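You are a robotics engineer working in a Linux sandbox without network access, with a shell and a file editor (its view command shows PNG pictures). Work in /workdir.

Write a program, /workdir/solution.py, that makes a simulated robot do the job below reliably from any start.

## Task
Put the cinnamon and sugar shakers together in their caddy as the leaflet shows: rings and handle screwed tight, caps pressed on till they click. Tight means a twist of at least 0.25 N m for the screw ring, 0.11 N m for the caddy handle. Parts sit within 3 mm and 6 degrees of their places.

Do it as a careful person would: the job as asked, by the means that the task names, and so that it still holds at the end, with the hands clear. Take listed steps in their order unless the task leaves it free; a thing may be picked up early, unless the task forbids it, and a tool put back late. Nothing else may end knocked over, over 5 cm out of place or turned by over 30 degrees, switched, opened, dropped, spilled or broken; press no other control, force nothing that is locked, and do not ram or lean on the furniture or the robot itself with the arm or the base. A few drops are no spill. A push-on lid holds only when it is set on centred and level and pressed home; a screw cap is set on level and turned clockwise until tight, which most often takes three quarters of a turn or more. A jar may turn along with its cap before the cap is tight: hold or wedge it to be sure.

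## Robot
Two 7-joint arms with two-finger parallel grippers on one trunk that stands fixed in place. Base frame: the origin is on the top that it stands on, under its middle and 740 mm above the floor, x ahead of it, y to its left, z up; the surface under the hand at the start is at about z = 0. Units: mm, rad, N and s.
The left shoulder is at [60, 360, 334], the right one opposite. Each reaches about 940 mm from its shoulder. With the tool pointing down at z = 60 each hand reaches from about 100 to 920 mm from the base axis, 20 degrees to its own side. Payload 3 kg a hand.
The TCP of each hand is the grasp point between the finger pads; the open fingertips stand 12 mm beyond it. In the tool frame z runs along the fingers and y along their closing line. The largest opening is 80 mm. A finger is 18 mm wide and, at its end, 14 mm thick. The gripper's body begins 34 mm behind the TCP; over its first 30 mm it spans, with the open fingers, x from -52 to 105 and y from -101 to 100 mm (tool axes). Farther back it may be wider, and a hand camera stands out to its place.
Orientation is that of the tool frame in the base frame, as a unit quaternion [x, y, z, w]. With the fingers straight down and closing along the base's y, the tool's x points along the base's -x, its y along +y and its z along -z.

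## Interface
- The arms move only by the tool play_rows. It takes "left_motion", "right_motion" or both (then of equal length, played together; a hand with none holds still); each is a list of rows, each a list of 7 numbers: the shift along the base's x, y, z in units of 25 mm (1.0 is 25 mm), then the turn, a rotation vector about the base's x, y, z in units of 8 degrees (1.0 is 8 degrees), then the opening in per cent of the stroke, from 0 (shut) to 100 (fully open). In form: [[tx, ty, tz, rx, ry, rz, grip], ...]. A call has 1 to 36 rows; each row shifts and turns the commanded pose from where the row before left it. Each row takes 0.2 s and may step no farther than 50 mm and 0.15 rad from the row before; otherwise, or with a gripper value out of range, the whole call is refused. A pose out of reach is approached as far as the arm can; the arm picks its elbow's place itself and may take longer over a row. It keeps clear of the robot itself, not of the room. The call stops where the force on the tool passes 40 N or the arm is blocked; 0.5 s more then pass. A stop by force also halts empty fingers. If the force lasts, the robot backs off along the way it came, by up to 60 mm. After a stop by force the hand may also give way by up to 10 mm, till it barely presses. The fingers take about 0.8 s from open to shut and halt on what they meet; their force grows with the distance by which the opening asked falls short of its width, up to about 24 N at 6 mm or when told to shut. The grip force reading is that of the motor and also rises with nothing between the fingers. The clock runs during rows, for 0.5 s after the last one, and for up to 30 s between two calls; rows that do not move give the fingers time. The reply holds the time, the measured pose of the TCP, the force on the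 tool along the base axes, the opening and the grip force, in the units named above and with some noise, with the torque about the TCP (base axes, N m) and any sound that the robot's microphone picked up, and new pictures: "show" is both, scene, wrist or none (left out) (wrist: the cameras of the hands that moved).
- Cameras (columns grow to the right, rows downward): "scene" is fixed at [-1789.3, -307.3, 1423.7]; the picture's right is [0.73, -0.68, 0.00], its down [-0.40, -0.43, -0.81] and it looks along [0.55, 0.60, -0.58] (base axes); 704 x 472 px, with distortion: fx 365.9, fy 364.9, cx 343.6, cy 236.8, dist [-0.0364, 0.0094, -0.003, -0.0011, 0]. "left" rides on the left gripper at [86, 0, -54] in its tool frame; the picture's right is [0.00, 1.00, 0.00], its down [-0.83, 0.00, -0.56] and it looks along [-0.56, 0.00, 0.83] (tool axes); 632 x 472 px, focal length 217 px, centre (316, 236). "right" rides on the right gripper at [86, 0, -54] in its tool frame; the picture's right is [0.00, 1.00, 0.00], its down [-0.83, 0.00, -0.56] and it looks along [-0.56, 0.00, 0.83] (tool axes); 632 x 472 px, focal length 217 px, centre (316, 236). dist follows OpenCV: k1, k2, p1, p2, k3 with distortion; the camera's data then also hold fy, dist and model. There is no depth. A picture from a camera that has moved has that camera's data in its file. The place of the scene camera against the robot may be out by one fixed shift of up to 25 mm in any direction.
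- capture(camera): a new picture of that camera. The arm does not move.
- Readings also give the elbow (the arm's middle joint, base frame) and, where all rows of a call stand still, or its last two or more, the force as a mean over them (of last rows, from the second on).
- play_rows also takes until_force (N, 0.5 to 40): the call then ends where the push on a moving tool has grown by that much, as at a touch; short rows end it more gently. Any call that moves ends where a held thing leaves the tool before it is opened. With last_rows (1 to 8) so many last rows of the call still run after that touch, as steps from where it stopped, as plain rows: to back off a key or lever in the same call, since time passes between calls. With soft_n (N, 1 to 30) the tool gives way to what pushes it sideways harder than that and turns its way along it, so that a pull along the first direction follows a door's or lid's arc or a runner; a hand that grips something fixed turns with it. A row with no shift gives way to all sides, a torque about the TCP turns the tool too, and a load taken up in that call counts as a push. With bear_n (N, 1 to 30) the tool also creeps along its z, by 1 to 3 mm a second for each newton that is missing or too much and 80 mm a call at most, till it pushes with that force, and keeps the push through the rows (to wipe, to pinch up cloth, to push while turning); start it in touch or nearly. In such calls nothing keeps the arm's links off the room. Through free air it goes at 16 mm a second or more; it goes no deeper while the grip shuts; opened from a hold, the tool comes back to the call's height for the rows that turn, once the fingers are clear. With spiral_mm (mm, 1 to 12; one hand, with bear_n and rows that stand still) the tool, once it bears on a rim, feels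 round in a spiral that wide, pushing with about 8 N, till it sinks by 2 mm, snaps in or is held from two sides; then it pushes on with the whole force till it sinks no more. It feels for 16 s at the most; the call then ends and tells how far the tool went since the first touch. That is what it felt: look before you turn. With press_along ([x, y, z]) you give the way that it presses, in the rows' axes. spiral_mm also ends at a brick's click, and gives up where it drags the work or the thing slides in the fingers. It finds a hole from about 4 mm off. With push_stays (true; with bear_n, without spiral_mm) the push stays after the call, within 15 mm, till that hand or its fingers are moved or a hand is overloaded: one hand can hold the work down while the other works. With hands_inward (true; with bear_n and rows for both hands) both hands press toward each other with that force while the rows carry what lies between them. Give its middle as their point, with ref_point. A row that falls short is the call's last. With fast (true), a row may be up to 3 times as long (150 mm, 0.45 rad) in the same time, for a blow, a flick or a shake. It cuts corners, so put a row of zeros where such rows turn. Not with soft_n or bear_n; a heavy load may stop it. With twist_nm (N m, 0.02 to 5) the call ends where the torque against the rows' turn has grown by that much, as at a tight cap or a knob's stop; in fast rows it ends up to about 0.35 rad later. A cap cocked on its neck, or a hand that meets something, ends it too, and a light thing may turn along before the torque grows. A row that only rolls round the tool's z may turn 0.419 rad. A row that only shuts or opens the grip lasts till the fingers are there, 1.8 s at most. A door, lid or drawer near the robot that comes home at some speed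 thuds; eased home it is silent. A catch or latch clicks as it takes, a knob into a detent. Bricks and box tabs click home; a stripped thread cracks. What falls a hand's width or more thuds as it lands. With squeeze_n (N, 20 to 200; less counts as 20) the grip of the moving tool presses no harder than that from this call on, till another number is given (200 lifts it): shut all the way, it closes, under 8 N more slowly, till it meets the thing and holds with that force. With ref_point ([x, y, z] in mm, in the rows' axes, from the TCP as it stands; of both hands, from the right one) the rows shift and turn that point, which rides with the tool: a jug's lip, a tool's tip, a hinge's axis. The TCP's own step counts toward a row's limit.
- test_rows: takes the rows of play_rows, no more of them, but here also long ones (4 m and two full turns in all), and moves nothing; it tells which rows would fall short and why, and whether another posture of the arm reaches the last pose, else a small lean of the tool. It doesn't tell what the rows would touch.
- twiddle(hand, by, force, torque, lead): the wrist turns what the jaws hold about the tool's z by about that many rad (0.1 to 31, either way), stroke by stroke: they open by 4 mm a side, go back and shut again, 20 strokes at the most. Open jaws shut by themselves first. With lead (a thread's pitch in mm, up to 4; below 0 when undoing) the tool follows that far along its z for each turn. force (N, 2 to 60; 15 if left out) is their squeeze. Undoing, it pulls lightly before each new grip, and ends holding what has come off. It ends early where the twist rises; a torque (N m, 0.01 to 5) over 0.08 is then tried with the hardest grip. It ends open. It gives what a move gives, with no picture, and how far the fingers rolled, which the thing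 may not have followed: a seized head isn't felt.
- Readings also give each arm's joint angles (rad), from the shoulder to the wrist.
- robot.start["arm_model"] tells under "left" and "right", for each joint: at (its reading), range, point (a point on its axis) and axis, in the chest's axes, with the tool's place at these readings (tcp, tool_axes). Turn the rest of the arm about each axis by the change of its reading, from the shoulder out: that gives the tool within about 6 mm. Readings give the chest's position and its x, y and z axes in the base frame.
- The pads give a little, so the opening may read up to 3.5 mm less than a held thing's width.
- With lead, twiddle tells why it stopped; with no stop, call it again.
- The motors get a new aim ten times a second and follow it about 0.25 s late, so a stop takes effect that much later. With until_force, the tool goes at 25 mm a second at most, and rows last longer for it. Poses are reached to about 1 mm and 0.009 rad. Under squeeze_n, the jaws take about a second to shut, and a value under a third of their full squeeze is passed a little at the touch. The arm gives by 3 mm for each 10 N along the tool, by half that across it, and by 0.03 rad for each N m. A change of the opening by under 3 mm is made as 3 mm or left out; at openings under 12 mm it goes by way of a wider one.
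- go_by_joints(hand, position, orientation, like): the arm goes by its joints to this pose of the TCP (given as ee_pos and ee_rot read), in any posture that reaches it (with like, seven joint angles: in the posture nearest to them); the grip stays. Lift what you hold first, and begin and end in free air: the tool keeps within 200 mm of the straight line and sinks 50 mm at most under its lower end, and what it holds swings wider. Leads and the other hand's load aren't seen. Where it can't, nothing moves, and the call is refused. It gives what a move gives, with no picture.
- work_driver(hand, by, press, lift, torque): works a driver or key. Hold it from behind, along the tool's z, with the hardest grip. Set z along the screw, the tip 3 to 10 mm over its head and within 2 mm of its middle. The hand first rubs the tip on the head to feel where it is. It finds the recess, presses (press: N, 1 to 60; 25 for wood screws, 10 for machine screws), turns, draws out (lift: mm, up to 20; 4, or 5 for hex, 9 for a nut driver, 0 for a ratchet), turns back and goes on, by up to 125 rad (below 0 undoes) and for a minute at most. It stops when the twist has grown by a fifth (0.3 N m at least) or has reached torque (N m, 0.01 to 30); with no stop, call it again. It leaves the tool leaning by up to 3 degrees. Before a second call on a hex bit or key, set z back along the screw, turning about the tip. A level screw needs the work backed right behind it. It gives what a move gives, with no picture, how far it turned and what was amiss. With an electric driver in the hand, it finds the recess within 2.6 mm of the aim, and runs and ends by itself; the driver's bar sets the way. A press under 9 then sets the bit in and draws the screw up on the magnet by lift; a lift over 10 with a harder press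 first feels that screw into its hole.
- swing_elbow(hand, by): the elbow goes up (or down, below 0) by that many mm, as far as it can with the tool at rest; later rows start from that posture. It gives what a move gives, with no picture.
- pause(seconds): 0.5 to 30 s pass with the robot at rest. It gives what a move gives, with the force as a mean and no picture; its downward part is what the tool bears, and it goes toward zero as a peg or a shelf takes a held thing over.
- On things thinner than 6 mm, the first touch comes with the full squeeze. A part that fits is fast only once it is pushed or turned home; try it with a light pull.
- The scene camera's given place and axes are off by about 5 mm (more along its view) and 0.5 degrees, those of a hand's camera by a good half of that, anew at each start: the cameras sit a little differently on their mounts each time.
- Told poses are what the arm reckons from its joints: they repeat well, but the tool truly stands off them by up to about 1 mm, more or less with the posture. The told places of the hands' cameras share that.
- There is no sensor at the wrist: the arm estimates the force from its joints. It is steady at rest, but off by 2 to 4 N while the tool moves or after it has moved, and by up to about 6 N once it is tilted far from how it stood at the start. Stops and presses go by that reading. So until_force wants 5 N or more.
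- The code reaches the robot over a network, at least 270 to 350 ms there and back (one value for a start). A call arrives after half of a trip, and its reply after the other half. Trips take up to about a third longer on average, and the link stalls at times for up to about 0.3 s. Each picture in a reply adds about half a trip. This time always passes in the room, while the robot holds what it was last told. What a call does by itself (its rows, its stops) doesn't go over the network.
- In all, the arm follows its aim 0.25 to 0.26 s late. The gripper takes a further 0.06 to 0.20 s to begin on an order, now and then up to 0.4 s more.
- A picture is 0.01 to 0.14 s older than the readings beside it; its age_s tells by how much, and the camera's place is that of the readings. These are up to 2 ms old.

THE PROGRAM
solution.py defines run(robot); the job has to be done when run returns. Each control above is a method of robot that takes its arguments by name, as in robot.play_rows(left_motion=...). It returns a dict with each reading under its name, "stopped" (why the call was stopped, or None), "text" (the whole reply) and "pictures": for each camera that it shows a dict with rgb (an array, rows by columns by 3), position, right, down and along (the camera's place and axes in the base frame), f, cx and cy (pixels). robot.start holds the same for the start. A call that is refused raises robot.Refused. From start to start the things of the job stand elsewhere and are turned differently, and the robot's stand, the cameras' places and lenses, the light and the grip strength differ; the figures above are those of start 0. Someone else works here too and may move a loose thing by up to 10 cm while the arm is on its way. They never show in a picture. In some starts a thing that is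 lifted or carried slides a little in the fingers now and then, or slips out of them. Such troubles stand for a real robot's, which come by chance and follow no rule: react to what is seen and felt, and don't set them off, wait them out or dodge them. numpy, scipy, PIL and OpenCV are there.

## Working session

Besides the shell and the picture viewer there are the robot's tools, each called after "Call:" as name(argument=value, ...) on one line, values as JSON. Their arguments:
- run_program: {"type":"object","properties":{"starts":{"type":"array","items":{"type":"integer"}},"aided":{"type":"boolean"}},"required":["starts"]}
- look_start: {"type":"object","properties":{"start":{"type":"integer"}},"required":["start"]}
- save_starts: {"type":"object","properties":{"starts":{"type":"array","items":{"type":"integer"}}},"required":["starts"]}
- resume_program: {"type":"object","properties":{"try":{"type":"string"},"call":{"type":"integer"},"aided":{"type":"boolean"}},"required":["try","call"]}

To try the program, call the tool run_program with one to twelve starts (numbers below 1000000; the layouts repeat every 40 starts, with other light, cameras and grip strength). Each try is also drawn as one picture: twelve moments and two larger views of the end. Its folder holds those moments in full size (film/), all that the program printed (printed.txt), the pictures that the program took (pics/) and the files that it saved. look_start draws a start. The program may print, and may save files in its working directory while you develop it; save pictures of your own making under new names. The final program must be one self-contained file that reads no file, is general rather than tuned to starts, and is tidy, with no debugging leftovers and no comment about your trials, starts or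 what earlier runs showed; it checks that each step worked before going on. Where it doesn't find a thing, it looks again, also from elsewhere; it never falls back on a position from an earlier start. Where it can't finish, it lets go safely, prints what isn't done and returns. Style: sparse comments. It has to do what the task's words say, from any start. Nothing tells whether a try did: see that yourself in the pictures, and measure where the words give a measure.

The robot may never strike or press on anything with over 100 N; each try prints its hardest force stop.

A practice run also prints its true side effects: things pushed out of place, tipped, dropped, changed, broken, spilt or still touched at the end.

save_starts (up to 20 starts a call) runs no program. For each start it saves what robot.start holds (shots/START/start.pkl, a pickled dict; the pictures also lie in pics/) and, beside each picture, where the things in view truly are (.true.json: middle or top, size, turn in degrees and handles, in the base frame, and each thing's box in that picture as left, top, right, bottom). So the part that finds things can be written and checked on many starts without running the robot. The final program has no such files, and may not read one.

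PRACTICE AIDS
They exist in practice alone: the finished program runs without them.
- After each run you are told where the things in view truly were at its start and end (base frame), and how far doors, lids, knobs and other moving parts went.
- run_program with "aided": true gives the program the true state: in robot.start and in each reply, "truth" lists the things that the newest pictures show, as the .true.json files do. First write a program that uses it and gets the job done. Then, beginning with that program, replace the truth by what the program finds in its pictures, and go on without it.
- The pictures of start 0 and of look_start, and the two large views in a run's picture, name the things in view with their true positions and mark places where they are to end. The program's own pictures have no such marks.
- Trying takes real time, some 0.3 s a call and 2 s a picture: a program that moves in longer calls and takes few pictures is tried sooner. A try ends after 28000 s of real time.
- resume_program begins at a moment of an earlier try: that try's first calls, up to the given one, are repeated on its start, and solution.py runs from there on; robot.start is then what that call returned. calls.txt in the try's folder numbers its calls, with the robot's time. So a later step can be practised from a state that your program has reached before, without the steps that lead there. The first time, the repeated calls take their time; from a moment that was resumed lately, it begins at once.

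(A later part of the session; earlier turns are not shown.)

```bash
cd /workdir && cat src/f_job.py
```

```text
# ---------------------------------------------------------------- the job

class Job(Looker):
    def seat(self, part, under):
        """Where the part's foot belongs."""
        if part.kind is JAR:
            side = 1 if part.name.startswith("sugar") else -1
            return under.pos + side * WELL_OFFSET * heading(under.yaw) + JAR.seat * UP
        return np.r_[under.pos[:2], part.kind.seat]

    def ways(self, part, foot, under=None, yaw=0., thorough=False):
        """Workable ways to bring the part there: the stances at both ends and the way between."""
        planner = self.planner.thorough() if thorough else self.planner
        for _, take, put in islice(planner.transfers(part, foot, under, yaw), 16):
            load = Load.of(part, take.pose[:3], axes(take.pose), take.pose[3])
            height = 100 if part.kind in (JAR, HANDLE) else 75
            above = moved(put.pose, height * UP)
            hover = moved(above, height * np.tan(min(put.pose[4], .7)) * heading(put.pose[3]))
            way = planner.carry(take, moved(take.pose, 40 * UP), hover, above, part, load.points())
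            if way:
                yield take, put, way

    def set_aside(self, part, avoid=(), depth=0):
        spots = self.planner.free_spots(part, avoid)
        for thorough in (False, True):
            for spot in spots[:3 if thorough else None]:
                if next(self.ways(part, spot, thorough=thorough), None):
                    return self.bring(part, spot=spot, depth=depth + 1)
            if spots and depth < 2 and self.clear_for(part, spots[0], depth=depth):
                return self.set_aside(part, avoid, depth + 1)
        if not self.drag_out(part):
            raise Trouble(f"no way to move the {part.name}")

    def drag_out(self, part):
        """Slide a part out of a corner where no hand can take it properly."""
        for stance, end, opening in self.planner.thorough().drags(part):
            hand, expected = stance.hand, part.pos
            if self.take_stance(stance, backed(stance.pose, 70.), opening):
                if self.spot(hand, part) and norm(part.pos - expected) < 6:
                    self.reach_in(hand, moved(stance.pose, part.pos - expected))
                    hand.jaws(0)
                    hand.move(moved(end, part.pos - expected), step=5)
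                    part.pos = (expected + hand.pose[:3] - stance.pose[:3]) * [1, 1, 0]
                    self.let_go(hand, opening)
                    self.spot(hand, part)
                return True
        return False

    def clear_for(self, part, foot, under=None, yaw=0., depth=0):
        """Move the loose parts aside that keep the hand from bringing this one there."""
        bare = self.planner.without([t for t in self.planner.loose() if t is not part])
        options = []
        for cost, take, put in bare.transfers(part, foot, under, yaw):
            poses = np.array([take.pose, put.pose, backed(take.pose, 40.)])
            points = placed(hand_points(open_width(part.kind)), poses).reshape(-1, 3)
            in_way = self.planner.in_way(points, part)
            if in_way:
                options.append((cost + 6 * len(in_way), in_way, points))
        _, in_way, points = min(options, key=first_item, default=(0, [], None))
        for thing in in_way:
            self.set_aside(thing, np.vstack([points, foot + part.outline()]), depth + 1)
        return bool(in_way)

    def approach(self, part, foot, under, yaw):
        """Hover over the part in a stance from which it can be brought there."""
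        for thorough in (False, True):
            for take, put, way in self.ways(part, foot, under, yaw, thorough):
                if (self.take_stance(take, backed(take.pose, 70.), open_width(part.kind)) and take.hand.can_follow(
                        take.pose, moved(take.pose, 40 * UP), *way[:-1:2], way[-1], put.pose)):
                    return take, put, way
        return None

    def bring(self, part, under=None, spot=None, yaw=0., depth=0):
        """Take the part and set it in its seat on another, or at a spot on the table."""
        detours = 0
        for _ in range(14):
            self.find_lost()
            foot = self.seat(part, under) if under else spot
            try:
                plan = self.approach(part, foot, under, yaw)
                if plan and self.grasp(part, plan[0]) and self.deliver(part, under, foot, *plan[1:]):
                    return
            except Trouble as trouble:
                print(f"Trying again with the {part.name}: {trouble}")
                self.recover()
                continue
            if not plan:
                detours += 1
                if depth + detours > 3:
                    break
                if not self.clear_for(part, foot, under, yaw, depth):
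                    if under and part.kind is not HANDLE:
                        self.set_aside(part, depth=depth)
                    elif under or not self.drag_out(part):
                        break
        raise Trouble(f"the {part.name} could not be brought to its place")

    @staticmethod
    def reach_in(hand, pose):
        """Go the last stretch along the fingers, gently."""
        hand.travel(backed(pose, 45.))
        if (hand.move(pose, step=5, until_force=8) and hand.move(pose, step=2, until_force=8)
                and norm(hand.tcp - pose[:3]) > 2):
            raise Trouble("the fingers met something on their way")

    @staticmethod
    def close_on(hand, part):
        if abs(hand.jaws(0) + 1 - part.kind.width) > 3.5:
            raise Trouble(f"the jaws missed the {part.name}")

    @staticmethod
    def let_go(hand, opening):
        hand.jaws(opening)
        hand.move(backed(hand.pose, 70.), step=18)

    def grasp(self, part, take):
        """Look once more, then close the jaws on the part; False if it has gone elsewhere."""
        hand, expected, yaw = take.hand, part.pos, part.yaw
        if not self.spot(hand, part):
            return False
        turned = wrap(part.yaw - yaw) if part.kind is CADDY else 0.
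        pose = moved(take.pose, part.pos - expected, turned)
        if (norm(part.pos - expected) > 12 or abs(turned) > .15 or not self.planner.thorough().is_clear(
                take, [backed(pose, 70.), pose], open_width(part.kind), skip=self.planner.tower(part) + [part])):
            return False
        self.reach_in(hand, pose)
        self.close_on(hand, part)
        hand.load = Load.of(part, hand.tcp, hand.tool, hand.pose[3])
        part.on = None
        return True

    def check_load(self, hand):
        """Keep track of the part in hand, and make sure that it is still there."""
        load, part = hand.load, hand.load.part
        part.pos = hand.tcp + hand.tool @ load.foot
        part.yaw, load.yaw = part.yaw + hand.pose[3] - load.yaw, hand.pose[3]
        if abs(hand.opening + 1 - part.kind.width) > 4:
            part.pos[2], hand.load = 0, None
            self.lost.append(part)
            raise Trouble("it slipped out of the fingers")

    def carry(self, hand, *goals, step=24):
        stopped = hand.move(*goals, step=step, turn=.1)
        self.check_load(hand)
        if stopped or norm(hand.tcp - goals[-1][:3]) > 15:
            raise Trouble(stopped or "the way is out of reach")

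    def deliver(self, part, under, foot, put, way):
        hand = put.hand
        self.carry(hand, moved(hand.pose, 40 * UP), step=10)
        self.carry(hand, *way)
        for _ in range(3):
            if under:
                if not self.inspect(hand, under) or norm(self.seat(part, under) - foot) > 15:
                    raise Trouble(f"the {under.name} is not where it was")
                foot = self.seat(part, under)
            if self.lower(hand, foot, put.pose[3], under):
                break
            self.carry(hand, moved(hand.pose, 45 * UP), way[-1], step=12)
        else:
            raise Trouble("it does not go into its seat")
        self.release(hand, foot, under)
        return self.spot(hand, part) and (under is None or norm(part.pos - self.seat(part, under)) < 4)

    def lower(self, hand, foot, yaw, under):
        """Lower the load until it touches; True if its foot is then at that height."""
        pose = hand.load.pose(foot, yaw)
        entry = hand.load.part.kind.entry if under else 6
        self.carry(hand, np.r_[pose[:2], max(hand.pose[2], pose[2] + entry + 9), pose[3:]],
                   moved(pose, (entry + 9) * UP), step=14)
        caught = pose[2] + min(entry / 2, 4.5)
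        for _ in range(2):
            if hand.tcp[2] > caught:
                hand.move(moved(pose, -6 * UP), step=1.6, until_force=6, free=False)
                log("touch", hand.tcp[2] - pose[2])
        if under and hand.tcp[2] > caught:
            hand.still(3, bear_n=8, spiral_mm=4, press_along=[0, 0, -1])
            hand.settle(1)
            log("felt", hand.tcp - pose[:3])
        self.check_load(hand)
        return pose[2] - 4 < hand.tcp[2] < caught or not under

    def release(self, hand, foot, under):
        part, hand.load = hand.load.part, None
        part.pos[2], part.on = foot[2], under
        self.let_go(hand, open_width(part.kind))

    def put_back(self, hand):
        """Return the part in hand to where it was taken from."""
        load, origin = hand.load, hand.load.origin
        yaw = load.yaw + origin.yaw - load.part.yaw
        start, goal = moved(hand.pose, 40 * UP), moved(load.pose(origin.pos, yaw), 50 * UP)
        way = self.planner.thorough().carry(Stance(hand, hand.pose, hand.q), start, goal, goal, load.part, load.points())
        self.carry(hand, start, *(way or [raised(hand, start, 300)[0], raised(hand, goal, 300)[0], goal]))
        self.lower(hand, origin.pos, yaw, origin.on)
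        self.release(hand, origin.pos, origin.on)

    def recover(self):
        """Set down whatever is held and draw the hands back, the one that lies flat last."""
        for hand in sorted(self.hands, key=lambda hand: hand.pose[4]):
            try:
                if hand.load:
                    return self.put_back(hand)
            except Trouble:
                if hand.load:
                    hand.move(hand.load.pose(hand.load.part.pos * [1, 1, 0], hand.pose[3]), step=4, until_force=6)
                    self.lost.append(hand.load.part)
                    return self.release(hand, 0 * UP, None)
            if hand.pose[2] < 200:
                hand.jaws(max(hand.grip, hand.opening + 16))
                hand.move(moved(hand.pose, 70 * UP) if hand.pose[4] > 1.1 else backed(hand.pose, 70.), step=18)

    def persist(self, step, *things):
        for tries_left in (2, 1, 0):
            try:
                self.find_lost()
                return step(*things)
            except Trouble as trouble:
                if not tries_left:
                    raise
                print(f"Trying again: {trouble}")
                self.recover()

    def place_caddy(self):
        """Both hands need room round the shakers later; move the caddy while it is empty."""
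        caddy = self.things["caddy"]
        for _ in range(3):
            if self.planner.station_cost(caddy) < 11:
                return
            stations = self.planner.stations(caddy)
            if not stations:
                return
            station, in_way = stations[0]
            outline = station.pos + 1.3 * station.outline()
            for thing in in_way:
                self.set_aside(thing, outline)
            self.bring(caddy, spot=station.pos, yaw=station.yaw)

    def hover(self, stances, part, opening):
        """Take the first of the stances that can be reached, short of the part, and look at it."""
        for stance in stances[:4]:
            if self.take_stance(stance, backed(stance.pose, 70.), opening):
                expected = part.pos
                if not self.spot(stance.hand, part) or norm(part.pos - expected) > 12:
                    raise Trouble(f"the {part.name} is not where it was")
                return stance.hand, moved(stance.pose, part.pos - expected)
        raise Trouble(f"no hand can get at the {part.name}")

    def run_down(self, ring):
        """Spin the ring down its thread with one hand, till the shaker turns along."""
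        run = self.planner.sweep(ring, np.r_[ring.pos[:2], RING.seat - 2], self.planner.tower(ring)) or []
        hand, start = self.hover(run[:1], ring, 68.)
        window, turned = run[0].pose[3] - run[-1].pose[3], 0.
        self.reach_in(hand, start)
        while turned < rad(640):
            top = moved(start, -min(4.5, RING_PITCH * turned / (2 * np.pi)) * UP)
            hand.travel(top, turn=.145)
            self.close_on(hand, ring)
            hand.move(moved(top, -1.5 * UP), moved(top, -(1.5 + RING_PITCH * window / (2 * np.pi)) * UP, -window),
                      twist_nm=.5, free=False)
            turned += max(top[3] - hand.pose[3], rad(30))
            log("stroke", np.degrees(top[3] - hand.pose[3]).round(), hand.read("ft_torque"))
            hand.jaws(68)
        self.let_go(hand, 68)
        ring.pos[2] = RING_HOME
        if not self.spot(hand, ring):
            raise Trouble("the ring does not sit on its shaker")

    def tighten(self, ring):
        """Hold the shaker with one hand and turn its ring tight with the other."""
        tower = self.planner.tower(ring)
        jar = next(t for t in tower if t.kind is JAR)
        duets = self.planner.duets(jar, tower)
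        if not duets:
            for _, hold, run in self.planner.without(self.planner.loose()).duets(jar, tower)[:1]:
                points = placed(hand_points(72.), np.array([s.pose for s in (hold, *run)])).reshape(-1, 3)
                for thing in self.planner.in_way(points):
                    self.set_aside(thing, points)
            duets = self.planner.duets(jar, tower)
        for _, hold, run in duets[:6]:
            holder, turner = hold.hand, run[0].hand
            if not self.take_stance(hold, moved(hold.pose, 70 * UP), 76.):
                continue
            if holder.move(hold.pose, step=5, until_force=9):
                holder.move(hold.pose, step=3, until_force=9)
            if (norm(holder.tcp - hold.pose[:3]) < 3
                    and self.take_stance(run[0], backed(run[0].pose, 70.), 70., tower, hold)):
                break
            holder.travel(moved(holder.pose, 70 * UP), step=18)
        else:
            raise Trouble("no room for both hands at the shaker")
        if turner.move(run[0].pose, step=5, until_force=9):
            turner.move(run[0].pose, step=3, until_force=9)
        self.close_on(holder, jar)
        tight = self.twist(ring, holder, turner, run)
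        holder.jaws(76)
        turner.travel(backed(turner.pose, 70.), step=18)
        self.withdraw(turner, hold)
        self.park(turner)
        holder.travel(moved(holder.pose, 70 * UP), step=18)
        if not tight:
            raise Trouble("the ring does not come tight")

    def twist(self, ring, holder, turner, run):
        """Turn stroke by stroke; True once both arms have borne the twist of a tight ring."""
        def strain():
            return np.array([-holder.read("ft_torque")[2], turner.read("ft_torque")[2]])

        for _ in range(60):
            turner.travel(run[0].pose)
            self.close_on(turner, ring)
            slack = strain()
            stopped = turner.move(run[-1].pose, turn=.02, twist_nm=.4, free=False)
            log("turn", np.degrees(run[0].pose[3] - turner.pose[3]).round(1), strain() - slack, bool(stopped))
            while stopped and (strain() - slack).min() < .5 and turner.pose[3] > run[-1].pose[3]:
                turner.move(moved(turner.pose, yaw=-rad(1.2)), free=False)
                log("more", strain() - slack)
            borne = strain()
            turner.jaws(68)
            log("released", borne - strain())
            if (borne - strain()).min() > .36:
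                return True
        return False

    def upright_stances(self, point, opening, skip):
        stances = [stance for hand in self.hands for stance in self.planner.stances(hand, point, [0], opening, skip)]
        return sorted(stances, key=lambda s: s.cost + abs(s.q[6] + .8) + 3 * (s.hand.pose[2] > 300))

    def press(self, cap):
        """Push the cap home with the closed fingertips."""
        hand, pose = self.hover(self.upright_stances(cap.pos + 28 * UP, 0., self.planner.tower(cap)), cap, 60.)
        hand.jaws(0)
        hand.travel(moved(pose, 9 * UP), step=18)
        hand.move(moved(pose, -5 * UP), step=1.6, until_force=6, free=False)
        for depth in (6, 3, 3, 2):
            stopped = hand.move(moved(hand.pose, -depth * UP), step=1.5, free=False)
            log("press", hand.tcp, hand.read("wrist_force"), [h.heard_click for h in self.hands])
            if stopped or any(h.heard_click for h in self.hands):
                break
        hand.travel(moved(pose, 70 * UP), step=18)
        hand.jaws(60)
        if not (self.spot(hand, cap) and any(h.heard_click for h in self.hands)):
            raise Trouble(f"the {cap.name} has not clicked")

    def screw_handle(self, handle):
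        """Run the handle down, then turn it tight while pressing the caddy onto the table."""
        hand, pose = self.hover(self.upright_stances(handle.pos + HANDLE.grip * UP, 48., [handle]), handle, 48.)
        self.reach_in(hand, pose)
        for _ in range(3):
            reply = self.robot.twiddle(hand=hand.side, by=30, force=15, torque=.14, lead=HANDLE_PITCH)
            self.readings.update(reply)
            hand.settle(1)
            log("twiddle", hand.tcp, hand.q, hand.opening, [l for l in reply["text"].splitlines() if not l.startswith(("left_", "right_", "chest", "head", "time"))])
            if "twist" in reply["text"]:
                break
        handle.pos[2] = HANDLE_HOME
        for _ in range(8):
            hand.travel(np.r_[handle.pos + HANDLE.grip * UP, pose[3:]])
            self.close_on(hand, handle)
            hand.move(moved(hand.pose, -5 * UP), free=False)
            slack = hand.read("ft_torque")[2]
            for _ in range(8):
                if hand.read("ft_torque")[2] - slack < .36:
                    hand.move(moved(hand.pose, yaw=-rad(2.5)), free=False)
                    log("more", hand.read("ft_torque")[2] - slack, hand.read("wrist_force"))
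            borne = hand.read("ft_torque")[2]
            hand.jaws(48)
            log("released", borne - hand.read("ft_torque")[2])
            if borne - hand.read("ft_torque")[2] > .2:
                self.let_go(hand, 48)
                if self.spot(hand, handle):
                    return
                break
        raise Trouble("the handle does not come tight")

    def assemble(self):
        self.survey()
        self.persist(self.place_caddy)
        things, caddy = self.things, self.things["caddy"]
        tops = [caddy, caddy]
        for kind, names in PARTS.items():
            for side, name in enumerate(names):
                part = things[name]
                for hand in self.hands:
                    hand.heard_click = False
                self.bring(part, tops[side])
                tops[side] = part
                if kind is RING:
                    self.persist(self.run_down, part)
                elif kind is CAP:
                    self.persist(self.press, part)
            if kind is RING:
                for ring in tops:
                    self.persist(self.tighten, ring)
        self.bring(things["handle"], caddy)
        self.persist(self.screw_handle, things["handle"])


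def run(robot):
    job = Job(robot)
    try:
        job.assemble()
        print("The shakers stand assembled in their caddy.")
    except Trouble as trouble:
        print(f"Not finished: {trouble}")
        job.recover()
    for hand in job.hands:
        job.park(hand)
```

```bash
cd /workdir && cat src/e_look.py
```

```text
# ---------------------------------------------------------------- looking about

PARTS = {JAR: ("cinnamon shaker", "sugar shaker"), SIEVE: ("gold sieve", "silver sieve"),
         RING: ("first ring", "second ring"), CAP: ("brown cap", "white cap")}
NAMES = {CADDY: ("caddy",), HOLDER: ("holder",), **PARTS}
SCANS = (((110, 340, 570), (-350, -120)), ((230, 460, 720), (-560, -240, 0)))
CAMERA = np.array([86., 0., -54.])


class Looker:
    """Keeps the picture of the room up to date."""

    def __init__(self, robot):
        self.robot, self.readings = robot, dict(robot.start)
        self.hands = [Hand(robot, side, self.readings) for side in ("left", "right")]
        self.room = Room()
        self.things = self.room.things
        self.planner = Planner(self.room, self.hands)
        self.lost = []

    def withdraw(self, hand, other=None):
        """Raise the empty hand to where it may go by its joints."""
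        if hand.pose[2] < (395 if hand.pose[4] > .9 else 325):
            top = self.planner.ascent(Stance(hand, hand.pose, hand.q), hand.pose, other=other)
            hand.move(raised(hand, hand.pose, 400)[0] if top is None else top)

    def park(self, hand):
        rest = self.planner.parked[hand]
        if norm(hand.pose[:3] - rest.pose[:3]) > 20:
            self.withdraw(hand)
            if not hand.jump(rest.pose, rest.q):
                hand.move(moved(hand.pose, 60 * UP), rest.pose)

    def take_stance(self, stance, pose, opening, skip=(), other=None):
        """Bring the empty hand to the pose, from which it can go on to the stance."""
        hand = stance.hand
        top = self.planner.ascent(stance, pose, skip, other)
        if top is None:
            top = self.planner.thorough().ascent(stance, pose, skip, other)
        if top is None:
            return False
        if other is None:
            self.park(self.planner.other(hand))
        self.withdraw(hand)
        q, _ = hand.arm.solve(top[None], stance.guess(top[None]))
        hand.grip = opening
        if not (hand.jump(top, q[0]) and hand.can_follow(pose, stance.pose)):
            return False
        hand.travel(pose)
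        return True

    def scan(self, lines):
        """Views of the table from high above, along lines at these y for the left and the right hand."""
        views = []
        for hand, ys in zip(self.hands, lines):
            poses = []
            for count, y in enumerate(ys):
                for x, z, tilt in ((390, 380, 24), (230, 350, 34))[::-1 if count % 2 else 1]:
                    pose = np.array([x, y, z, 0, rad(tilt)])
                    poses.append(moved(pose, -axes(pose) @ CAMERA))
            self.park(self.planner.other(hand))
            self.withdraw(hand)
            top = moved(poses[0], 50 * UP)
            if hand.jump(top, hand.arm.solve(top[None])[0][0]):
                for pose in poses:
                    hand.move(pose, step=48)
                    views.append(hand.look())
        return views

    def pirouette(self, hand, middle):
        """Views all round from one place, which show how the camera sits on its mount."""
        side = np.sign(hand.arm.base[1])
        for x, z in ((320, 200), (280, 200), (360, 200), (280, 290)):
            point = np.array([x, side * min(side * middle + 60, 60), z])
            poses = np.array([[*point, hand.arm.bearing(point) + side * turn, 0] for turn in (1.5, 0, -1.5, -3)])
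            stance = Stance(hand, poses[0], hand.arm.solve(poses[:1])[0][0])
            if self.planner.is_clear(stance, poses, 80., 10) and self.take_stance(stance, poses[0], 80.):
                return [hand.look() for pose in poses if not hand.move(pose, turn=.145)]
        return []

    def overlook(self, point, yaws=None):
        """A view from above the point, if a hand can get there."""
        for height in (205, 280):
            stances = [stance for hand in self.hands for stance in self.planner.stances(
                hand, np.r_[point[:2], height], [0], 80., step=rad(30), yaws=yaws)]
            for stance in sorted(stances, key=lambda s: s.cost + abs(s.q[6]))[:3]:
                if self.take_stance(stance, stance.pose, 80.):
                    return [stance.hand.look()]
        return []

    def survey(self):
        """Find and name all the things, and chart what else stands on the table."""
        for hand in self.hands:
            hand.travel(np.r_[hand.pose[:2], max(380, hand.pose[2]), hand.pose[3:]])
        kinds = [kind for kind, names in NAMES.items() for _ in names]
        views = self.scan(SCANS[0])
        found = identify(views, kinds)
        if not found:
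            raise Trouble("the parts are not to be seen")
        for foot, yaw in find_leaflets(bare_table(views, with_handle(found))):
            self.room.add_leaflet(foot, yaw)
        for hand in self.hands[::-1]:
            views += self.pirouette(hand, np.mean([thing.pos[1] for thing in found]))
        calibrate(views, self.hands, with_handle(found))
        found = identify(views, kinds)
        calibrate(views, self.hands, with_handle(found))
        tints = {thing: warmth(views, thing) for thing in found}
        for lines in SCANS[::-1]:
            missing = list((Counter(kinds) - Counter(thing.kind for thing in tints)).elements())
            if missing:
                more = self.scan(lines)
                tints.update({thing: warmth(more, thing) for thing in identify(more, missing, tints)})
                views += more
        for kind, names in NAMES.items():
            alike = sorted((thing for thing in tints if thing.kind is kind), key=tints.get, reverse=True)
            if len(alike) < len(names):
                raise Trouble(f"the {' or the '.join(names)} is not to be seen")
            for thing, name in zip(alike, names):
                thing.name = name
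        self.things.update({thing.name: thing for thing in with_handle(tints)})
        self.room.mark_clutter(bare_table(views, self.things.values()))
        self.read_labels(views)

    def read_labels(self, views):
        """Turn the caddy's x toward the sugar's well."""
        caddy = self.things["caddy"]
        evidence = label_side(views, caddy, self.things.values())
        for yaw in caddy.yaw + rad([90, -90, 55, -55, 125, -125]):
            if abs(evidence) < .7:
                evidence += label_side(self.overlook(caddy.pos - 120 * heading(yaw), yaw + rad([0, -25, 25])),
                                       caddy, self.things.values())
        log("labels", evidence)
        if abs(evidence) < .2:
            raise Trouble("the caddy's labels are not to be seen")
        caddy.yaw += np.pi * (evidence < 0)

    def group(self, thing):
        """The thing and all that rests on it."""
        return [thing] + [other for other in self.things.values() if other.rests_on(thing)]

    def pin(self, view, thing):
        """Put the thing's place right by the view; False if it is not there."""
        if not pinpoint(view, self.group(thing), self.things.values(), 15. if thing.kind.block else 9.):
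            return False
        for part in self.planner.tower(thing):
            part.pos = np.r_[thing.pos[:2], part.pos[2]]
        return True

    def follow(self, view, thing, around=None, fallen=False):
        """Search the view for a thing that has gone elsewhere on the table."""
        group = self.group(thing)
        if thing.kind is CADDY and len(group) > 1:
            return pinpoint(view, group, self.things.values(), 110.)
        around = thing.middle if around is None else around
        match = seek(view, thing, self.room, around, thing.kind.rests if fallen else ())
        if match and thing.kind.block:
            mover(group)([*(match.pos - thing.pos)[:2], wrap(2 * (match.yaw - thing.yaw)) / 2])
        elif match:
            thing.pos, thing.yaw, thing.pitch = match.pos, match.yaw, match.pitch
        return match is not None

    def review(self, view, but):
        """Follow the other things that the view shows to have been moved."""
        for thing in self.things.values():
            if thing.on is None and thing is not but and norm(thing.pos - view.position) < 400:
                score, count = likeness(view, thing, self.things.values())
                if count > 55 and score < .3:
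                    log("doubt", thing.name, round(score, 2), count)
                    self.follow(view, thing)

    def spot(self, hand, thing):
        """Look at the thing and put its place right; False if it is not where it was."""
        view = hand.look()
        there = self.pin(view, thing)
        if not there and not self.follow(view, thing.base, fallen=True):
            self.lost.append(thing.base)
        elif not there and thing.on and not self.pin(view, thing):
            self.lost.append(thing)
        self.review(view, thing.base)
        return there

    def inspect(self, hand, under):
        """Look at the part in hand and at its seat; False if the seat is not there."""
        view = hand.look()
        measure_load(view, hand)
        return self.pin(view, under) or (self.follow(view, under.base) and self.pin(view, under))

    def search_views(self, point):
        """Views from above the point, from round about, then of the whole table, each with the point it shows best."""
        for shift in (0, *circle(130, 0, 4)):
            yield from ((view, point + shift) for view in self.overlook(point + shift))
        for lines in SCANS:
            yield from ((view, view.position * [1, 1, 0]) for view in self.scan(lines))

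    def find_lost(self):
        """Look for what has gone missing: in its seat, if it has one, and on the table."""
        while self.lost:
            thing = self.lost.pop()
            under = thing.on
            for view, around in self.search_views(thing.middle):
                if under and self.pin(view, thing):
                    break
                thing.on = None
                if len(self.group(thing)) == 1 or not under:
                    if self.follow(view, thing, around, fallen=True):
                        break
                thing.on = under
            else:
                raise Trouble(f"the {thing.name} is not to be found")
```

```bash
cd /workdir && cat src/c_hand.py && cat src/b_eye.py
```

```text
# ---------------------------------------------------------------- moving a hand

class Hand:
    """One arm and its gripper. Rows are relative, so the commanded pose is kept track of here."""

    def __init__(self, robot, side, readings):
        self.robot, self.side, self.readings = robot, side, readings
        self.arm = Arm(readings, side)
        self.mount = np.zeros(6)
        self.grip = 80.
        self.load = None
        self.heard_click = False
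        self.pose = np.zeros(5)
        self.settle(1)
        self.pose[3] = self.arm.bearing(self.pose) - self.arm.sense * self.q[6]
        self.settle(1)

    def read(self, what):
        return np.array(self.readings[f"{self.side}_{what}"], float)

    @property
    def q(self):
        return self.read("joint angles")

    @property
    def tcp(self):
        return self.read("ee_pos")

    @property
    def opening(self):
        return float(self.read("opening"))

    @property
    def tool(self):
        return Rotation.from_quat(self.read("ee_rot")).as_matrix()

    def settle(self, share):
        """Draw the commanded pose toward the measured one."""
        if share == 1:
            self.aim = self.tool
        else:
            off = Rotation.from_matrix(self.tool @ self.aim.T).as_rotvec()
            self.aim = Rotation.from_rotvec(share * off).as_matrix() @ self.aim
        across = self.aim[:, 1]
        yaw = self.pose[3] + wrap(np.arctan2(-across[0], across[1]) - self.pose[3])
        tilt = np.arctan2(-self.aim[:, 2] @ heading(yaw), -self.aim[2, 2])
        self.pose = np.r_[self.pose[:3] + share * (self.tcp - self.pose[:3]), yaw, tilt]

    def rows(self, poses):
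        shifts = np.diff(np.vstack([self.pose[:3], poses[:, :3]]), axis=0)
        tools = np.concatenate([self.aim[None], axes(poses)])
        turns = Rotation.from_matrix(tools[1:] @ tools[:-1].swapaxes(1, 2)).as_rotvec()
        return np.c_[shifts / 25, turns / rad(8), np.full(len(poses), self.grip / .8)].tolist()

    def play(self, rows, **options):
        reply = self.robot.play_rows(**{f"{self.side}_motion": rows}, **options)
        self.readings.update(reply)
        self.heard_click |= any(line.startswith("heard") and ("snap" in line or "click" in line)
                                for line in reply["text"].splitlines())
        return reply

    def still(self, count, **options):
        return self.play([[0] * 6 + [self.grip / .8]] * count, **options)

    def move(self, *goals, step=40., turn=.12, free=True, **options):
        """Go through the goals; returns why the robot stopped short, or None."""
        poses = spaced([self.pose, *goals], step, turn)
        for part in np.array_split(poses, -(-len(poses) // 36)):
            stopped = self.play(self.rows(part), **options)["stopped"]
            if stopped:
                self.pose = part[norm((part - np.r_[self.tcp, 0, 0])[:, :3], axis=1).argmin()].copy()
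                self.settle(1)
                return stopped
            self.pose, self.aim = part[-1].copy(), axes(part[-1])
            if free:
                self.settle(.3 if norm(self.tcp - self.pose[:3]) < 2.5 else 1)
        return None

    def travel(self, *goals, **options):
        """A move through free air, which must arrive."""
        stopped = self.move(*goals, **options)
        if stopped or norm(self.tcp - goals[-1][:3]) > 15:
            raise Trouble(f"the {self.side} hand did not arrive: {stopped or 'out of reach'}")

    def can_follow(self, *goals):
        poses = spaced([self.pose, *goals], 150., .8)
        reply = self.robot.test_rows(**{f"{self.side}_motion": self.rows(poses)})
        return "fall short" not in reply["text"]

    def by_joints(self, pose, q):
        try:
            reply = self.robot.go_by_joints(hand=self.side, position=pose[:3].tolist(), like=q.tolist(),
                                            orientation=Rotation.from_matrix(axes(pose)).as_quat().tolist())
        except self.robot.Refused:
            return False
        self.readings.update(reply)
        self.pose = pose.copy()
        self.settle(1)
        return not reply["stopped"]

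    def jump(self, pose, q):
        """Go by the joints between two high places, a long way in two legs."""
        arm = self.arm
        start, end = arm.bearing(self.pose), arm.bearing(pose)
        if abs(end - start) < rad(75) and self.by_joints(pose, q):
            return True
        bearing = (start + end) / 2
        via = np.r_[arm.base + 440 * heading(bearing) + 400 * UP, bearing - arm.sense * (q[6] + self.q[6]) / 2, 0]
        return self.by_joints(via, arm.solve(via[None])[0][0]) and self.by_joints(pose, q)

    def jaws(self, opening):
        self.grip = float(np.clip(opening, 0, 80))
        self.still(1)
        return self.opening

    def look(self):
        reply = self.robot.capture(camera=self.side)
        self.readings.update(reply)
        return View(reply["pictures"][self.side], self)


# ---------------------------------------------------------------- seeing

def lookup(field, pixels):
    """The field's values at the pixels, and zero outside it."""
    count = pixels.size // 2
    block = np.zeros((count // 512 + 1, 512, 2), np.float32)
    block.reshape(-1, 2)[:count] = pixels.reshape(-1, 2)
    values = cv2.remap(field, block, None, cv2.INTER_LINEAR, borderMode=cv2.BORDER_CONSTANT)
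    return values.reshape(-1, *field.shape[2:])[:count].reshape(pixels.shape[:-1] + field.shape[2:])


def slopes(image):
    return [cv2.Scharr(image, cv2.CV_32F, *order, scale=1 / 32) for order in ((1, 0), (0, 1))]


def edge_field(gx, gy):
    """The cosine and sine of twice each edge's direction, fading where the edge is faint."""
    xx, xy, yy = (gx * gx).sum(2), (gx * gy).sum(2), (gy * gy).sum(2)
    return np.dstack([xx - yy, 2 * xy]) / (xx + yy + FAINT_EDGE ** 2)[..., None]


def doubled(normals):
    return np.stack([normals[..., 0] ** 2 - normals[..., 1] ** 2, 2 * normals[..., 0] * normals[..., 1]], -1)


FAINT_EDGE = .06
SURE = .42


class View:
    """A picture of a hand's camera, with its mount's error taken out."""

    def __init__(self, picture, hand):
        self.hand = hand
        self.told = np.array(picture["position"], float)
        self.axes = np.array([picture[axis] for axis in ("right", "down", "along")], float)
        self.focus, self.centre = picture["f"], np.array([picture["cx"], picture["cy"]]) - .5
        self.image = cv2.GaussianBlur(np.log(np.float32(picture["rgb"]) + 14), (0, 0), .6)
        self.slopes = slopes(self.image)
        self.field = edge_field(*self.slopes)
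        self.clear = np.zeros(self.image.shape[:2], np.uint8)
        self.clear[3:-3, 3:-3] = 1
        palm = np.mgrid[-30:24:2j, -110:110:2j, -34:-33].reshape(3, -1).T
        self.clear[int(self.project(hand.tcp + palm @ hand.tool.T)[:, 1].min()) - 3:] = 0
        for finger in finger_points(hand.opening):
            self.blank(hand.tcp + finger @ hand.tool.T)

    def blank(self, points):
        hull = cv2.convexHull(np.int32(self.project(points).round()))
        cv2.fillConvexPoly(self.clear, hull, 0)
        cv2.polylines(self.clear, [hull], True, 0, 9)

    def without(self, bodies):
        """A copy that leaves out these sets of points and all between them."""
        view = copy(self)
        view.clear = self.clear.copy()
        for points in bodies:
            view.blank(points)
        view.field = self.field * view.clear[..., None]
        return view

    @property
    def position(self):
        return self.told + self.hand.mount[:3] @ self.axes

    def project(self, points):
        local = (points - self.position) @ self.axes.T
        local = local + np.cross(local, self.hand.mount[3:])
        return self.centre + self.focus * local[..., :2] / np.maximum(local[..., 2:], 1.)

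    def shows(self, points):
        return lookup(self.clear, self.project(points)) > 0

    def trace(self, thing, others):
        """The thing's edges that show here: points in its own frame, and their normals in the picture."""
        points, tangents = thing.edges(self.position)
        world = thing.pos + points @ thing.frame.T
        keep = self.shows(world)
        for other in {thing, *others}:
            if keep.any():
                keep[keep] = ~other.hides(world[keep], self.position)
        along = self.project(world + tangents @ thing.frame.T)[keep] - self.project(world)[keep]
        return points[keep], along[:, ::-1] * [1, -1] / np.maximum(norm(along, axis=1, keepdims=True), 1e-6)

    def agreement(self, points, normals):
        """How well the picture's edges run through each of the points, from -1 to 1."""
        return (lookup(self.field, self.project(points)) * doubled(normals)).sum(-1)

    def match(self, points, normals, reach):
        """Where along each normal the nearest good edge lies, and how good it is."""
        offsets = np.arange(-reach - .5, reach + .6, .5)
        pixels = self.project(points)[:, None] + offsets[:, None] * normals[:, None]
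        gx, gy = (lookup(slope, pixels) for slope in self.slopes)
        nx, ny = normals.T[..., None, None]
        across, along = norm(gx * nx + gy * ny, axis=-1), norm(gy * nx - gx * ny, axis=-1)
        before, middle, after = across[:, :-2], across[:, 1:-1], across[:, 2:]
        worth = ((across ** 2 - along ** 2) / (across ** 2 + along ** 2 + FAINT_EDGE ** 2))[:, 1:-1]
        worth = np.maximum(worth, 0) * (middle >= before) * (middle > after)
        best = np.arange(len(points)), (worth * np.exp(-(offsets[1:-1] / reach) ** 2)).argmax(1)
        fine = (after - before)[best] / np.maximum((2 * middle - before - after)[best], 1e-6) / 4
        return (pixels[:, 1:-1][best] * normals).sum(1) + np.clip(fine, -.25, .25), worth[best]


def adjust(views, things, others, place, start, spread, reaches=(2.5, 1.5, 1.5)):
    """Fit the things' edges to the views by the numbers that place() applies; returns them."""
    values = start = np.array(start, float)
    for reach in reaches:
        place(values)
        pairs = []
        for view in views:
            for thing in things:
                points, normals = view.trace(thing, others)
                if len(points) > 5:
                    target, worth = view.match(thing.pos + points @ thing.frame.T, normals, reach)
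                    pairs.append((view, thing, points, normals, target, worth))
        if not pairs:
            break

        def misses(trial):
            place(trial)
            return np.concatenate([(view.project(thing.pos + points @ thing.frame.T) * normals).sum(1) - target
                                   for view, thing, points, normals, target, _ in pairs])

        miss, worth = misses(values), np.concatenate([pair[-1] for pair in pairs])
        jacobian = np.stack([(misses(values + step) - miss) / .01 for step in .01 * np.diag(spread)], 1)
        change = np.zeros(len(values))
        for _ in range(6):
            weight = worth / (1 + ((miss + jacobian @ change) / (.3 * reach)) ** 2) / 3
            change = -np.linalg.solve(jacobian.T * weight @ jacobian + np.eye(len(values)),
                                      jacobian.T * weight @ miss + (values - start) / spread)
        values = values + change * spread
    place(values)
    return values


def likeness(view, thing, others):
    """How well the view bears the thing out, and on how many points."""
    points, normals = view.trace(thing, others)
    if len(points) < 8:
        return 0., 0
    world = thing.pos + points @ thing.frame.T
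    target, worth = view.match(world, normals, 1.5)
    return np.mean(worth * np.exp(-((view.project(world) * normals).sum(1) - target) ** 2 / 2)), len(points)


def appraise(views, things, others):
    """The mean likeness in the views that show them, with a doubt against things seen only a little."""
    total, weight = 0., 10.
    for view in views:
        for thing in things:
            score, count = likeness(view, thing, others)
            share = count / (norm(view.position - thing.pos) / 300) ** 2
            total, weight = total + score * share, weight + share
    return total / weight


def nearest(views, point, count):
    """The closest views that show the point."""
    return sorted((view for view in views if view.shows(point)), key=lambda view: norm(view.position - point))[:count]


def mover(things):
    """A function that shifts things that stand together, and turns them about the first, from where they are now."""
    pivot, origins = things[0].middle, [(thing.pos, thing.yaw) for thing in things]

    def place(values):
        turn = spin(UP, values[2])
        for thing, (pos, yaw) in zip(things, origins):
            thing.pos, thing.yaw = pivot + turn @ (pos - pivot) + [*values[:2], 0], yaw + values[2]

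    return place


def locate(views, things, others, radius, turns=(0.,), room=None):
    """Shift things that stand together to where the views show them best, up to the radius away."""
    place = mover(things)
    ticks = np.linspace(-radius, radius, 2 * min(45, round(radius / 1.5)) + 1).round(3)
    shifts = np.stack(np.meshgrid(ticks, ticks, 0), -1).reshape(-1, 3)
    if room:
        shifts = shifts[(room.gap(things[0].middle + shifts, room.things.values()) > 5) | ~shifts.any(1)]
    scores = np.zeros((len(turns), len(shifts)))
    for score, turn in zip(scores, turns):
        place([0, 0, turn])
        for view in views:
            for thing in things:
                points, normals = view.trace(thing, others)
                score += view.agreement(thing.pos + points @ thing.frame.T + shifts[:, None], normals).sum(1)
    turn, shift = np.unravel_index(scores.argmax(), scores.shape)
    adjust(views, things, others, place, [*shifts[shift, :2], turns[turn]], np.array([2, 2, .04]))


def pinpoint(view, things, others, radius=9.):
    """Put things that stand together where the view shows them; False if it does not show them near there."""
    place = mover(things)
    log("pinpoint?", things[0].name, things[0].pos)
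    turns = rad(np.arange(-24, 25, 3)) if things[0].kind.block or things[0].pitch % np.pi else (0.,)
    locate([view], things, others, radius, turns)
    score = appraise([view], things, others)
    log("pinpoint", things[0].name, round(score, 2), things[0].pos)
    if score < SURE:
        place([0, 0, 0])
    return score >= SURE


def measure_load(view, hand):
    """Correct by the view how far the part has slid in the jaws."""
    load, part = hand.load, hand.load.part
    foot = load.foot

    def place(values):
        load.foot = foot + values[0] * np.cross((0, 1, 0), load.axis) + values[1] * load.axis
        part.pos = hand.tcp + hand.tool @ load.foot

    def score(values):
        place(values)
        return likeness(view, part, [])[0] - .08 * abs(values[0]) - min(.1, .02 * abs(values[1]))

    trials = np.mgrid[-1:1.1:.5, part.kind.grip - part.kind.height - 11:1.1:.5].reshape(2, -1).T
    values = adjust([view], [part], [], place, max(trials, key=score), np.array([.3, .5]))
    log("load", part.name, round(likeness(view, part, [])[0], 2), values)
    if likeness(view, part, [])[0] < SURE:
        place(np.zeros(2))


def hoop(radius):
    """What the edge field of a circle looks like on the chart."""
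    x, y = np.mgrid[-16:17, -16:17] * Room.CELL
    band = np.maximum(0, 1 - np.abs(np.hypot(x, y) - radius) / Room.CELL)
    return np.float32(doubled(heading(np.arctan2(x, y))) * band[..., None] / band.sum())


def votes(views, circles, window=np.s_[:, :]):
    """For each place on the table, how well the views show these circles (radius, z) over it."""
    total, weight = 0., 1e-3
    for view in views:
        for radius, z in circles:
            points = Room.CHART[window] + z * UP
            pixels = view.project(points)
            clear = np.float32(lookup(view.clear, pixels))
            field = edge_field(*slopes(lookup(view.image, pixels))) * clear[..., None]
            score = sum(cv2.filter2D(field[..., i], -1, hoop(radius)[..., i]) for i in (0, 1))
            steep = np.clip(1.4 - norm((points - view.position)[..., :2], axis=-1) / (view.position[2] - z + 100), 0, 1)
            total = total + cv2.dilate(score, np.ones((3, 3))) * steep
            weight = weight + cv2.blur(clear, (17, 17)) * steep
    return total / (weight + .15 * len(circles))


def peaks(chart, count, apart=16):
    """The cells of the chart's highest peaks."""
    chart, cells = chart.copy(), []
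    for _ in range(count):
        row, column = np.unravel_index(chart.argmax(), chart.shape)
        cells.append((row, column))
        cv2.circle(chart, (int(column), int(row)), int(apart / Room.CELL), -1., -1)
    return cells


CIRCLES = {JAR: ((22.6, 82),), SIEVE: ((24, 8), (17.6, 22)), RING: ((27.8, 15), (19.4, 15)), CAP: ((22, 16),),
           HOLDER: ((10, 30), (14, 143)), CADDY: ((WELL_RADIUS, 26),)}


def candidates(views, kind, count, around=None):
    """Things of the kind at the likeliest places on the table, or within a hand's reach of a point."""
    window = np.s_[:, :] if around is None else Room.window(around, 260)
    chart, places = votes(views, CIRCLES[kind], window), Room.CHART[window]
    yaws = np.zeros(chart.shape)
    if kind is CADDY:
        angles = rad(np.arange(0, 180, 3))
        cells = np.dstack(np.indices(chart.shape)[::-1])
        pairs = [np.minimum(*[lookup(np.float32(chart), cells + side * heading(angle)[1::-1] * WELL_OFFSET / Room.CELL)
                              for side in (-1, 1)]) for angle in angles]
        chart, yaws = np.max(pairs, 0), angles[np.argmax(pairs, 0)]
    return [Thing("", kind, places[cell].copy(), yaws[cell]) for cell in peaks(chart, count)]


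def with_handle(things):
    """The things, and the handle that stands in the holder among them."""
    return [*things] + [Thing("handle", HANDLE, thing.pos + HANDLE_STOWED * UP, on=thing)
                        for thing in things if thing.kind is HOLDER]


def identify(views, kinds, known=(), around=None):
    """The best matches on the table for a list of kinds, clear of each other and of the known things."""
    options = []
    for kind in dict.fromkeys(kinds):
        for thing in candidates(views, kind, 3 if kind.block else 7, around):
            group, close = with_handle([thing]), nearest(views, thing.pos + 20 * UP, 4)
            turns = {CADDY: rad([0, -3, 3]), HOLDER: rad(np.arange(0, 90, 5))}.get(kind, (0.,))
            locate(close, group, [*known, *group], 4.5, turns)
            options.append((appraise(close, group, [*known, *group]), thing))
    found, wanted = [], list(kinds)
    for score, thing in sorted(options, key=first_item, reverse=True):
        taken = [row for other in (*known, *found) for row in other.prisms()]
        if score > SURE and thing.kind in wanted and prism_gap(thing.pos + thing.outline() * [1, 1, 0], taken).min() > -3:
            log("found", thing.pos, round(score, 2))
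            found.append(thing)
            wanted.remove(thing.kind)
    return found


def seek(view, thing, room, around, rests):
    """The best-supported way in which the thing may stand or lie near a point, or None."""
    known = [other for other in room.things.values() if other.base is not thing]
    view = view.without(room.sheets + [other.pos + other.outline() for other in known])
    options = [] if thing.kind is HANDLE else identify([view], [thing.kind], known, around)
    trials = [(match.laid(match.pos, np.pi), 6.) for match in options if 180 in thing.kind.rests]
    for trial, radius in trials + [(thing.laid(around, rad(pitch)), 140.) for pitch in rests]:
        turns = rad(np.arange(0, 360, 4 if thing.kind is HANDLE else 10)) if trial.pitch < np.pi else (0.,)
        locate([view], [trial], [], radius, turns, room)
        locate([view], [trial], [], 3., rad(np.arange(-4, 5)) if trial.pitch < np.pi else (0.,))
        options.append(trial)
    ranked = []
    for option in options:
        score, count = likeness(view, option, [])
        log("seek", option.middle, np.degrees([option.yaw, option.pitch]).round(), round(score, 2), count)
        if score > SURE + .05 and count > 30 and room.gap(option.middle, room.things.values()) > 5:
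            ranked.append(((score - .3) * count, option))
    return max(ranked, key=first_item, default=(0, None))[1]


def colours(views, points, things):
    """The colour, as logarithms, at each of the points in each view that shows nearly all of them."""
    for view in views:
        shown = view.shows(points)
        for thing in things:
            shown &= ~thing.hides(points, view.position)
        if shown.mean() > .8:
            yield view, lookup(view.image, view.project(points))


def warmth(views, thing):
    """How much redder than blue its top is."""
    top = thing.pos + circle(9, thing.outline()[:, 2].max())
    shades = [np.median(colour[:, 0] - colour[:, 2]) for _, colour in colours(nearest(views, thing.pos, 6), top, [])]
    return np.median(shades or [.5])


def bare_table(views, things):
    """For each place on the chart, the share of the views that show bare wood there."""
    samples = []
    for view in views:
        view = view.without(thing.pos + thing.outline() for thing in things)
        pixels = view.project(Room.CHART)
        red, green, blue = np.moveaxis(lookup(view.image, pixels), -1, 0)
        weight = lookup(view.clear, pixels) * (300 / norm(Room.CHART - view.position, axis=-1)) ** 3
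        samples.append((view.hand, np.dstack([red - green, green - blue]), weight))
    near = prism_gap(Room.CHART, [row for thing in things for row in thing.prisms()]) < 50
    total, weights = .01, .02
    for hand, tint, weight in samples:
        wood = np.median(np.vstack([t[near & (w > .2)] for h, t, w in samples if h is hand]), axis=0)
        total = total + weight * (norm(tint - wood, axis=-1) < .45 * norm(wood))
        weights = weights + weight
    return total / weights


def find_leaflets(bare):
    """Foot and yaw of each leaflet: a long straight border at the back with wood before it and paper behind."""
    x, y = np.mgrid[-45:46, -120:121] * Room.CELL
    yaws, charts = rad(np.arange(-20, 21)), []
    for yaw in yaws:
        depth, side = x * np.cos(yaw) + y * np.sin(yaw), np.abs(y * np.cos(yaw) - x * np.sin(yaw))
        front = np.sign(-depth) * ((np.abs(depth) < 10) & (side < 210))
        ends = np.sign(side - 210) * ((np.abs(side - 210) < 14) & (depth > 0) & (depth < 10))
        kernel = 1.6 * front / np.abs(front).sum() + .4 * ends / np.abs(ends).sum()
        charts.append(cv2.filter2D(np.float32(bare - .5), -1, np.float32(kernel), borderType=cv2.BORDER_CONSTANT))
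    best = np.max(charts, 0) * (np.abs(Room.CHART[..., 0] - 470) < 140)
    return [(Room.CHART[cell], yaws[np.argmax(charts, 0)[cell]]) for cell in peaks(best, 2, 400) if best[cell] > .2]


def label_side(views, caddy, things):
    """Positive if the pale sugar label lies toward the caddy's +x, negative if not, small if it is not seen."""
    evidence = 0.
    for side in (1, -1):
        strip = np.mgrid[-8:70:4, -38.5:-38, 10:18:3].reshape(3, -1).T
        points = caddy.pos + strip * [side, side, 1] @ caddy.frame.T
        for view, colour in colours(views, points, things):
            way = view.position - points.mean(0)
            facing = -side * caddy.frame[:, 1] @ way * 300 / norm(way) ** 2
            paler = np.median(colour[strip[:, 0] > 22, 2]) - np.median(colour[strip[:, 0] < 10, 2])
            if facing > .2:
                log("label", side, round(facing, 2), round(paler, 2))
                evidence += side * facing * np.clip(4 * paler - 1, -1, 1)
    return evidence


def calibrate(views, hands, things):
    """Find how the cameras sit on their mounts, together with the places of the things."""
    def place(values):
        for hand, mount in zip(hands, values[:12].reshape(2, 6)):
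            hand.mount = mount
        for thing, (x, y, yaw) in zip(things, values[12:].reshape(-1, 3)):
            thing.pos, thing.yaw = np.array([x, y, thing.pos[2]]), yaw

    start = np.r_[np.zeros(12), np.ravel([[*thing.pos[:2], thing.yaw] for thing in things])]
    spread = np.r_[np.tile([3, 3, 4, .006, .006, .006], 2), np.tile([6, 6, .06], len(things))]
    adjust(views, things, things, place, start, spread, (6, 4, 3, 2, 1.5, 1.5))
```

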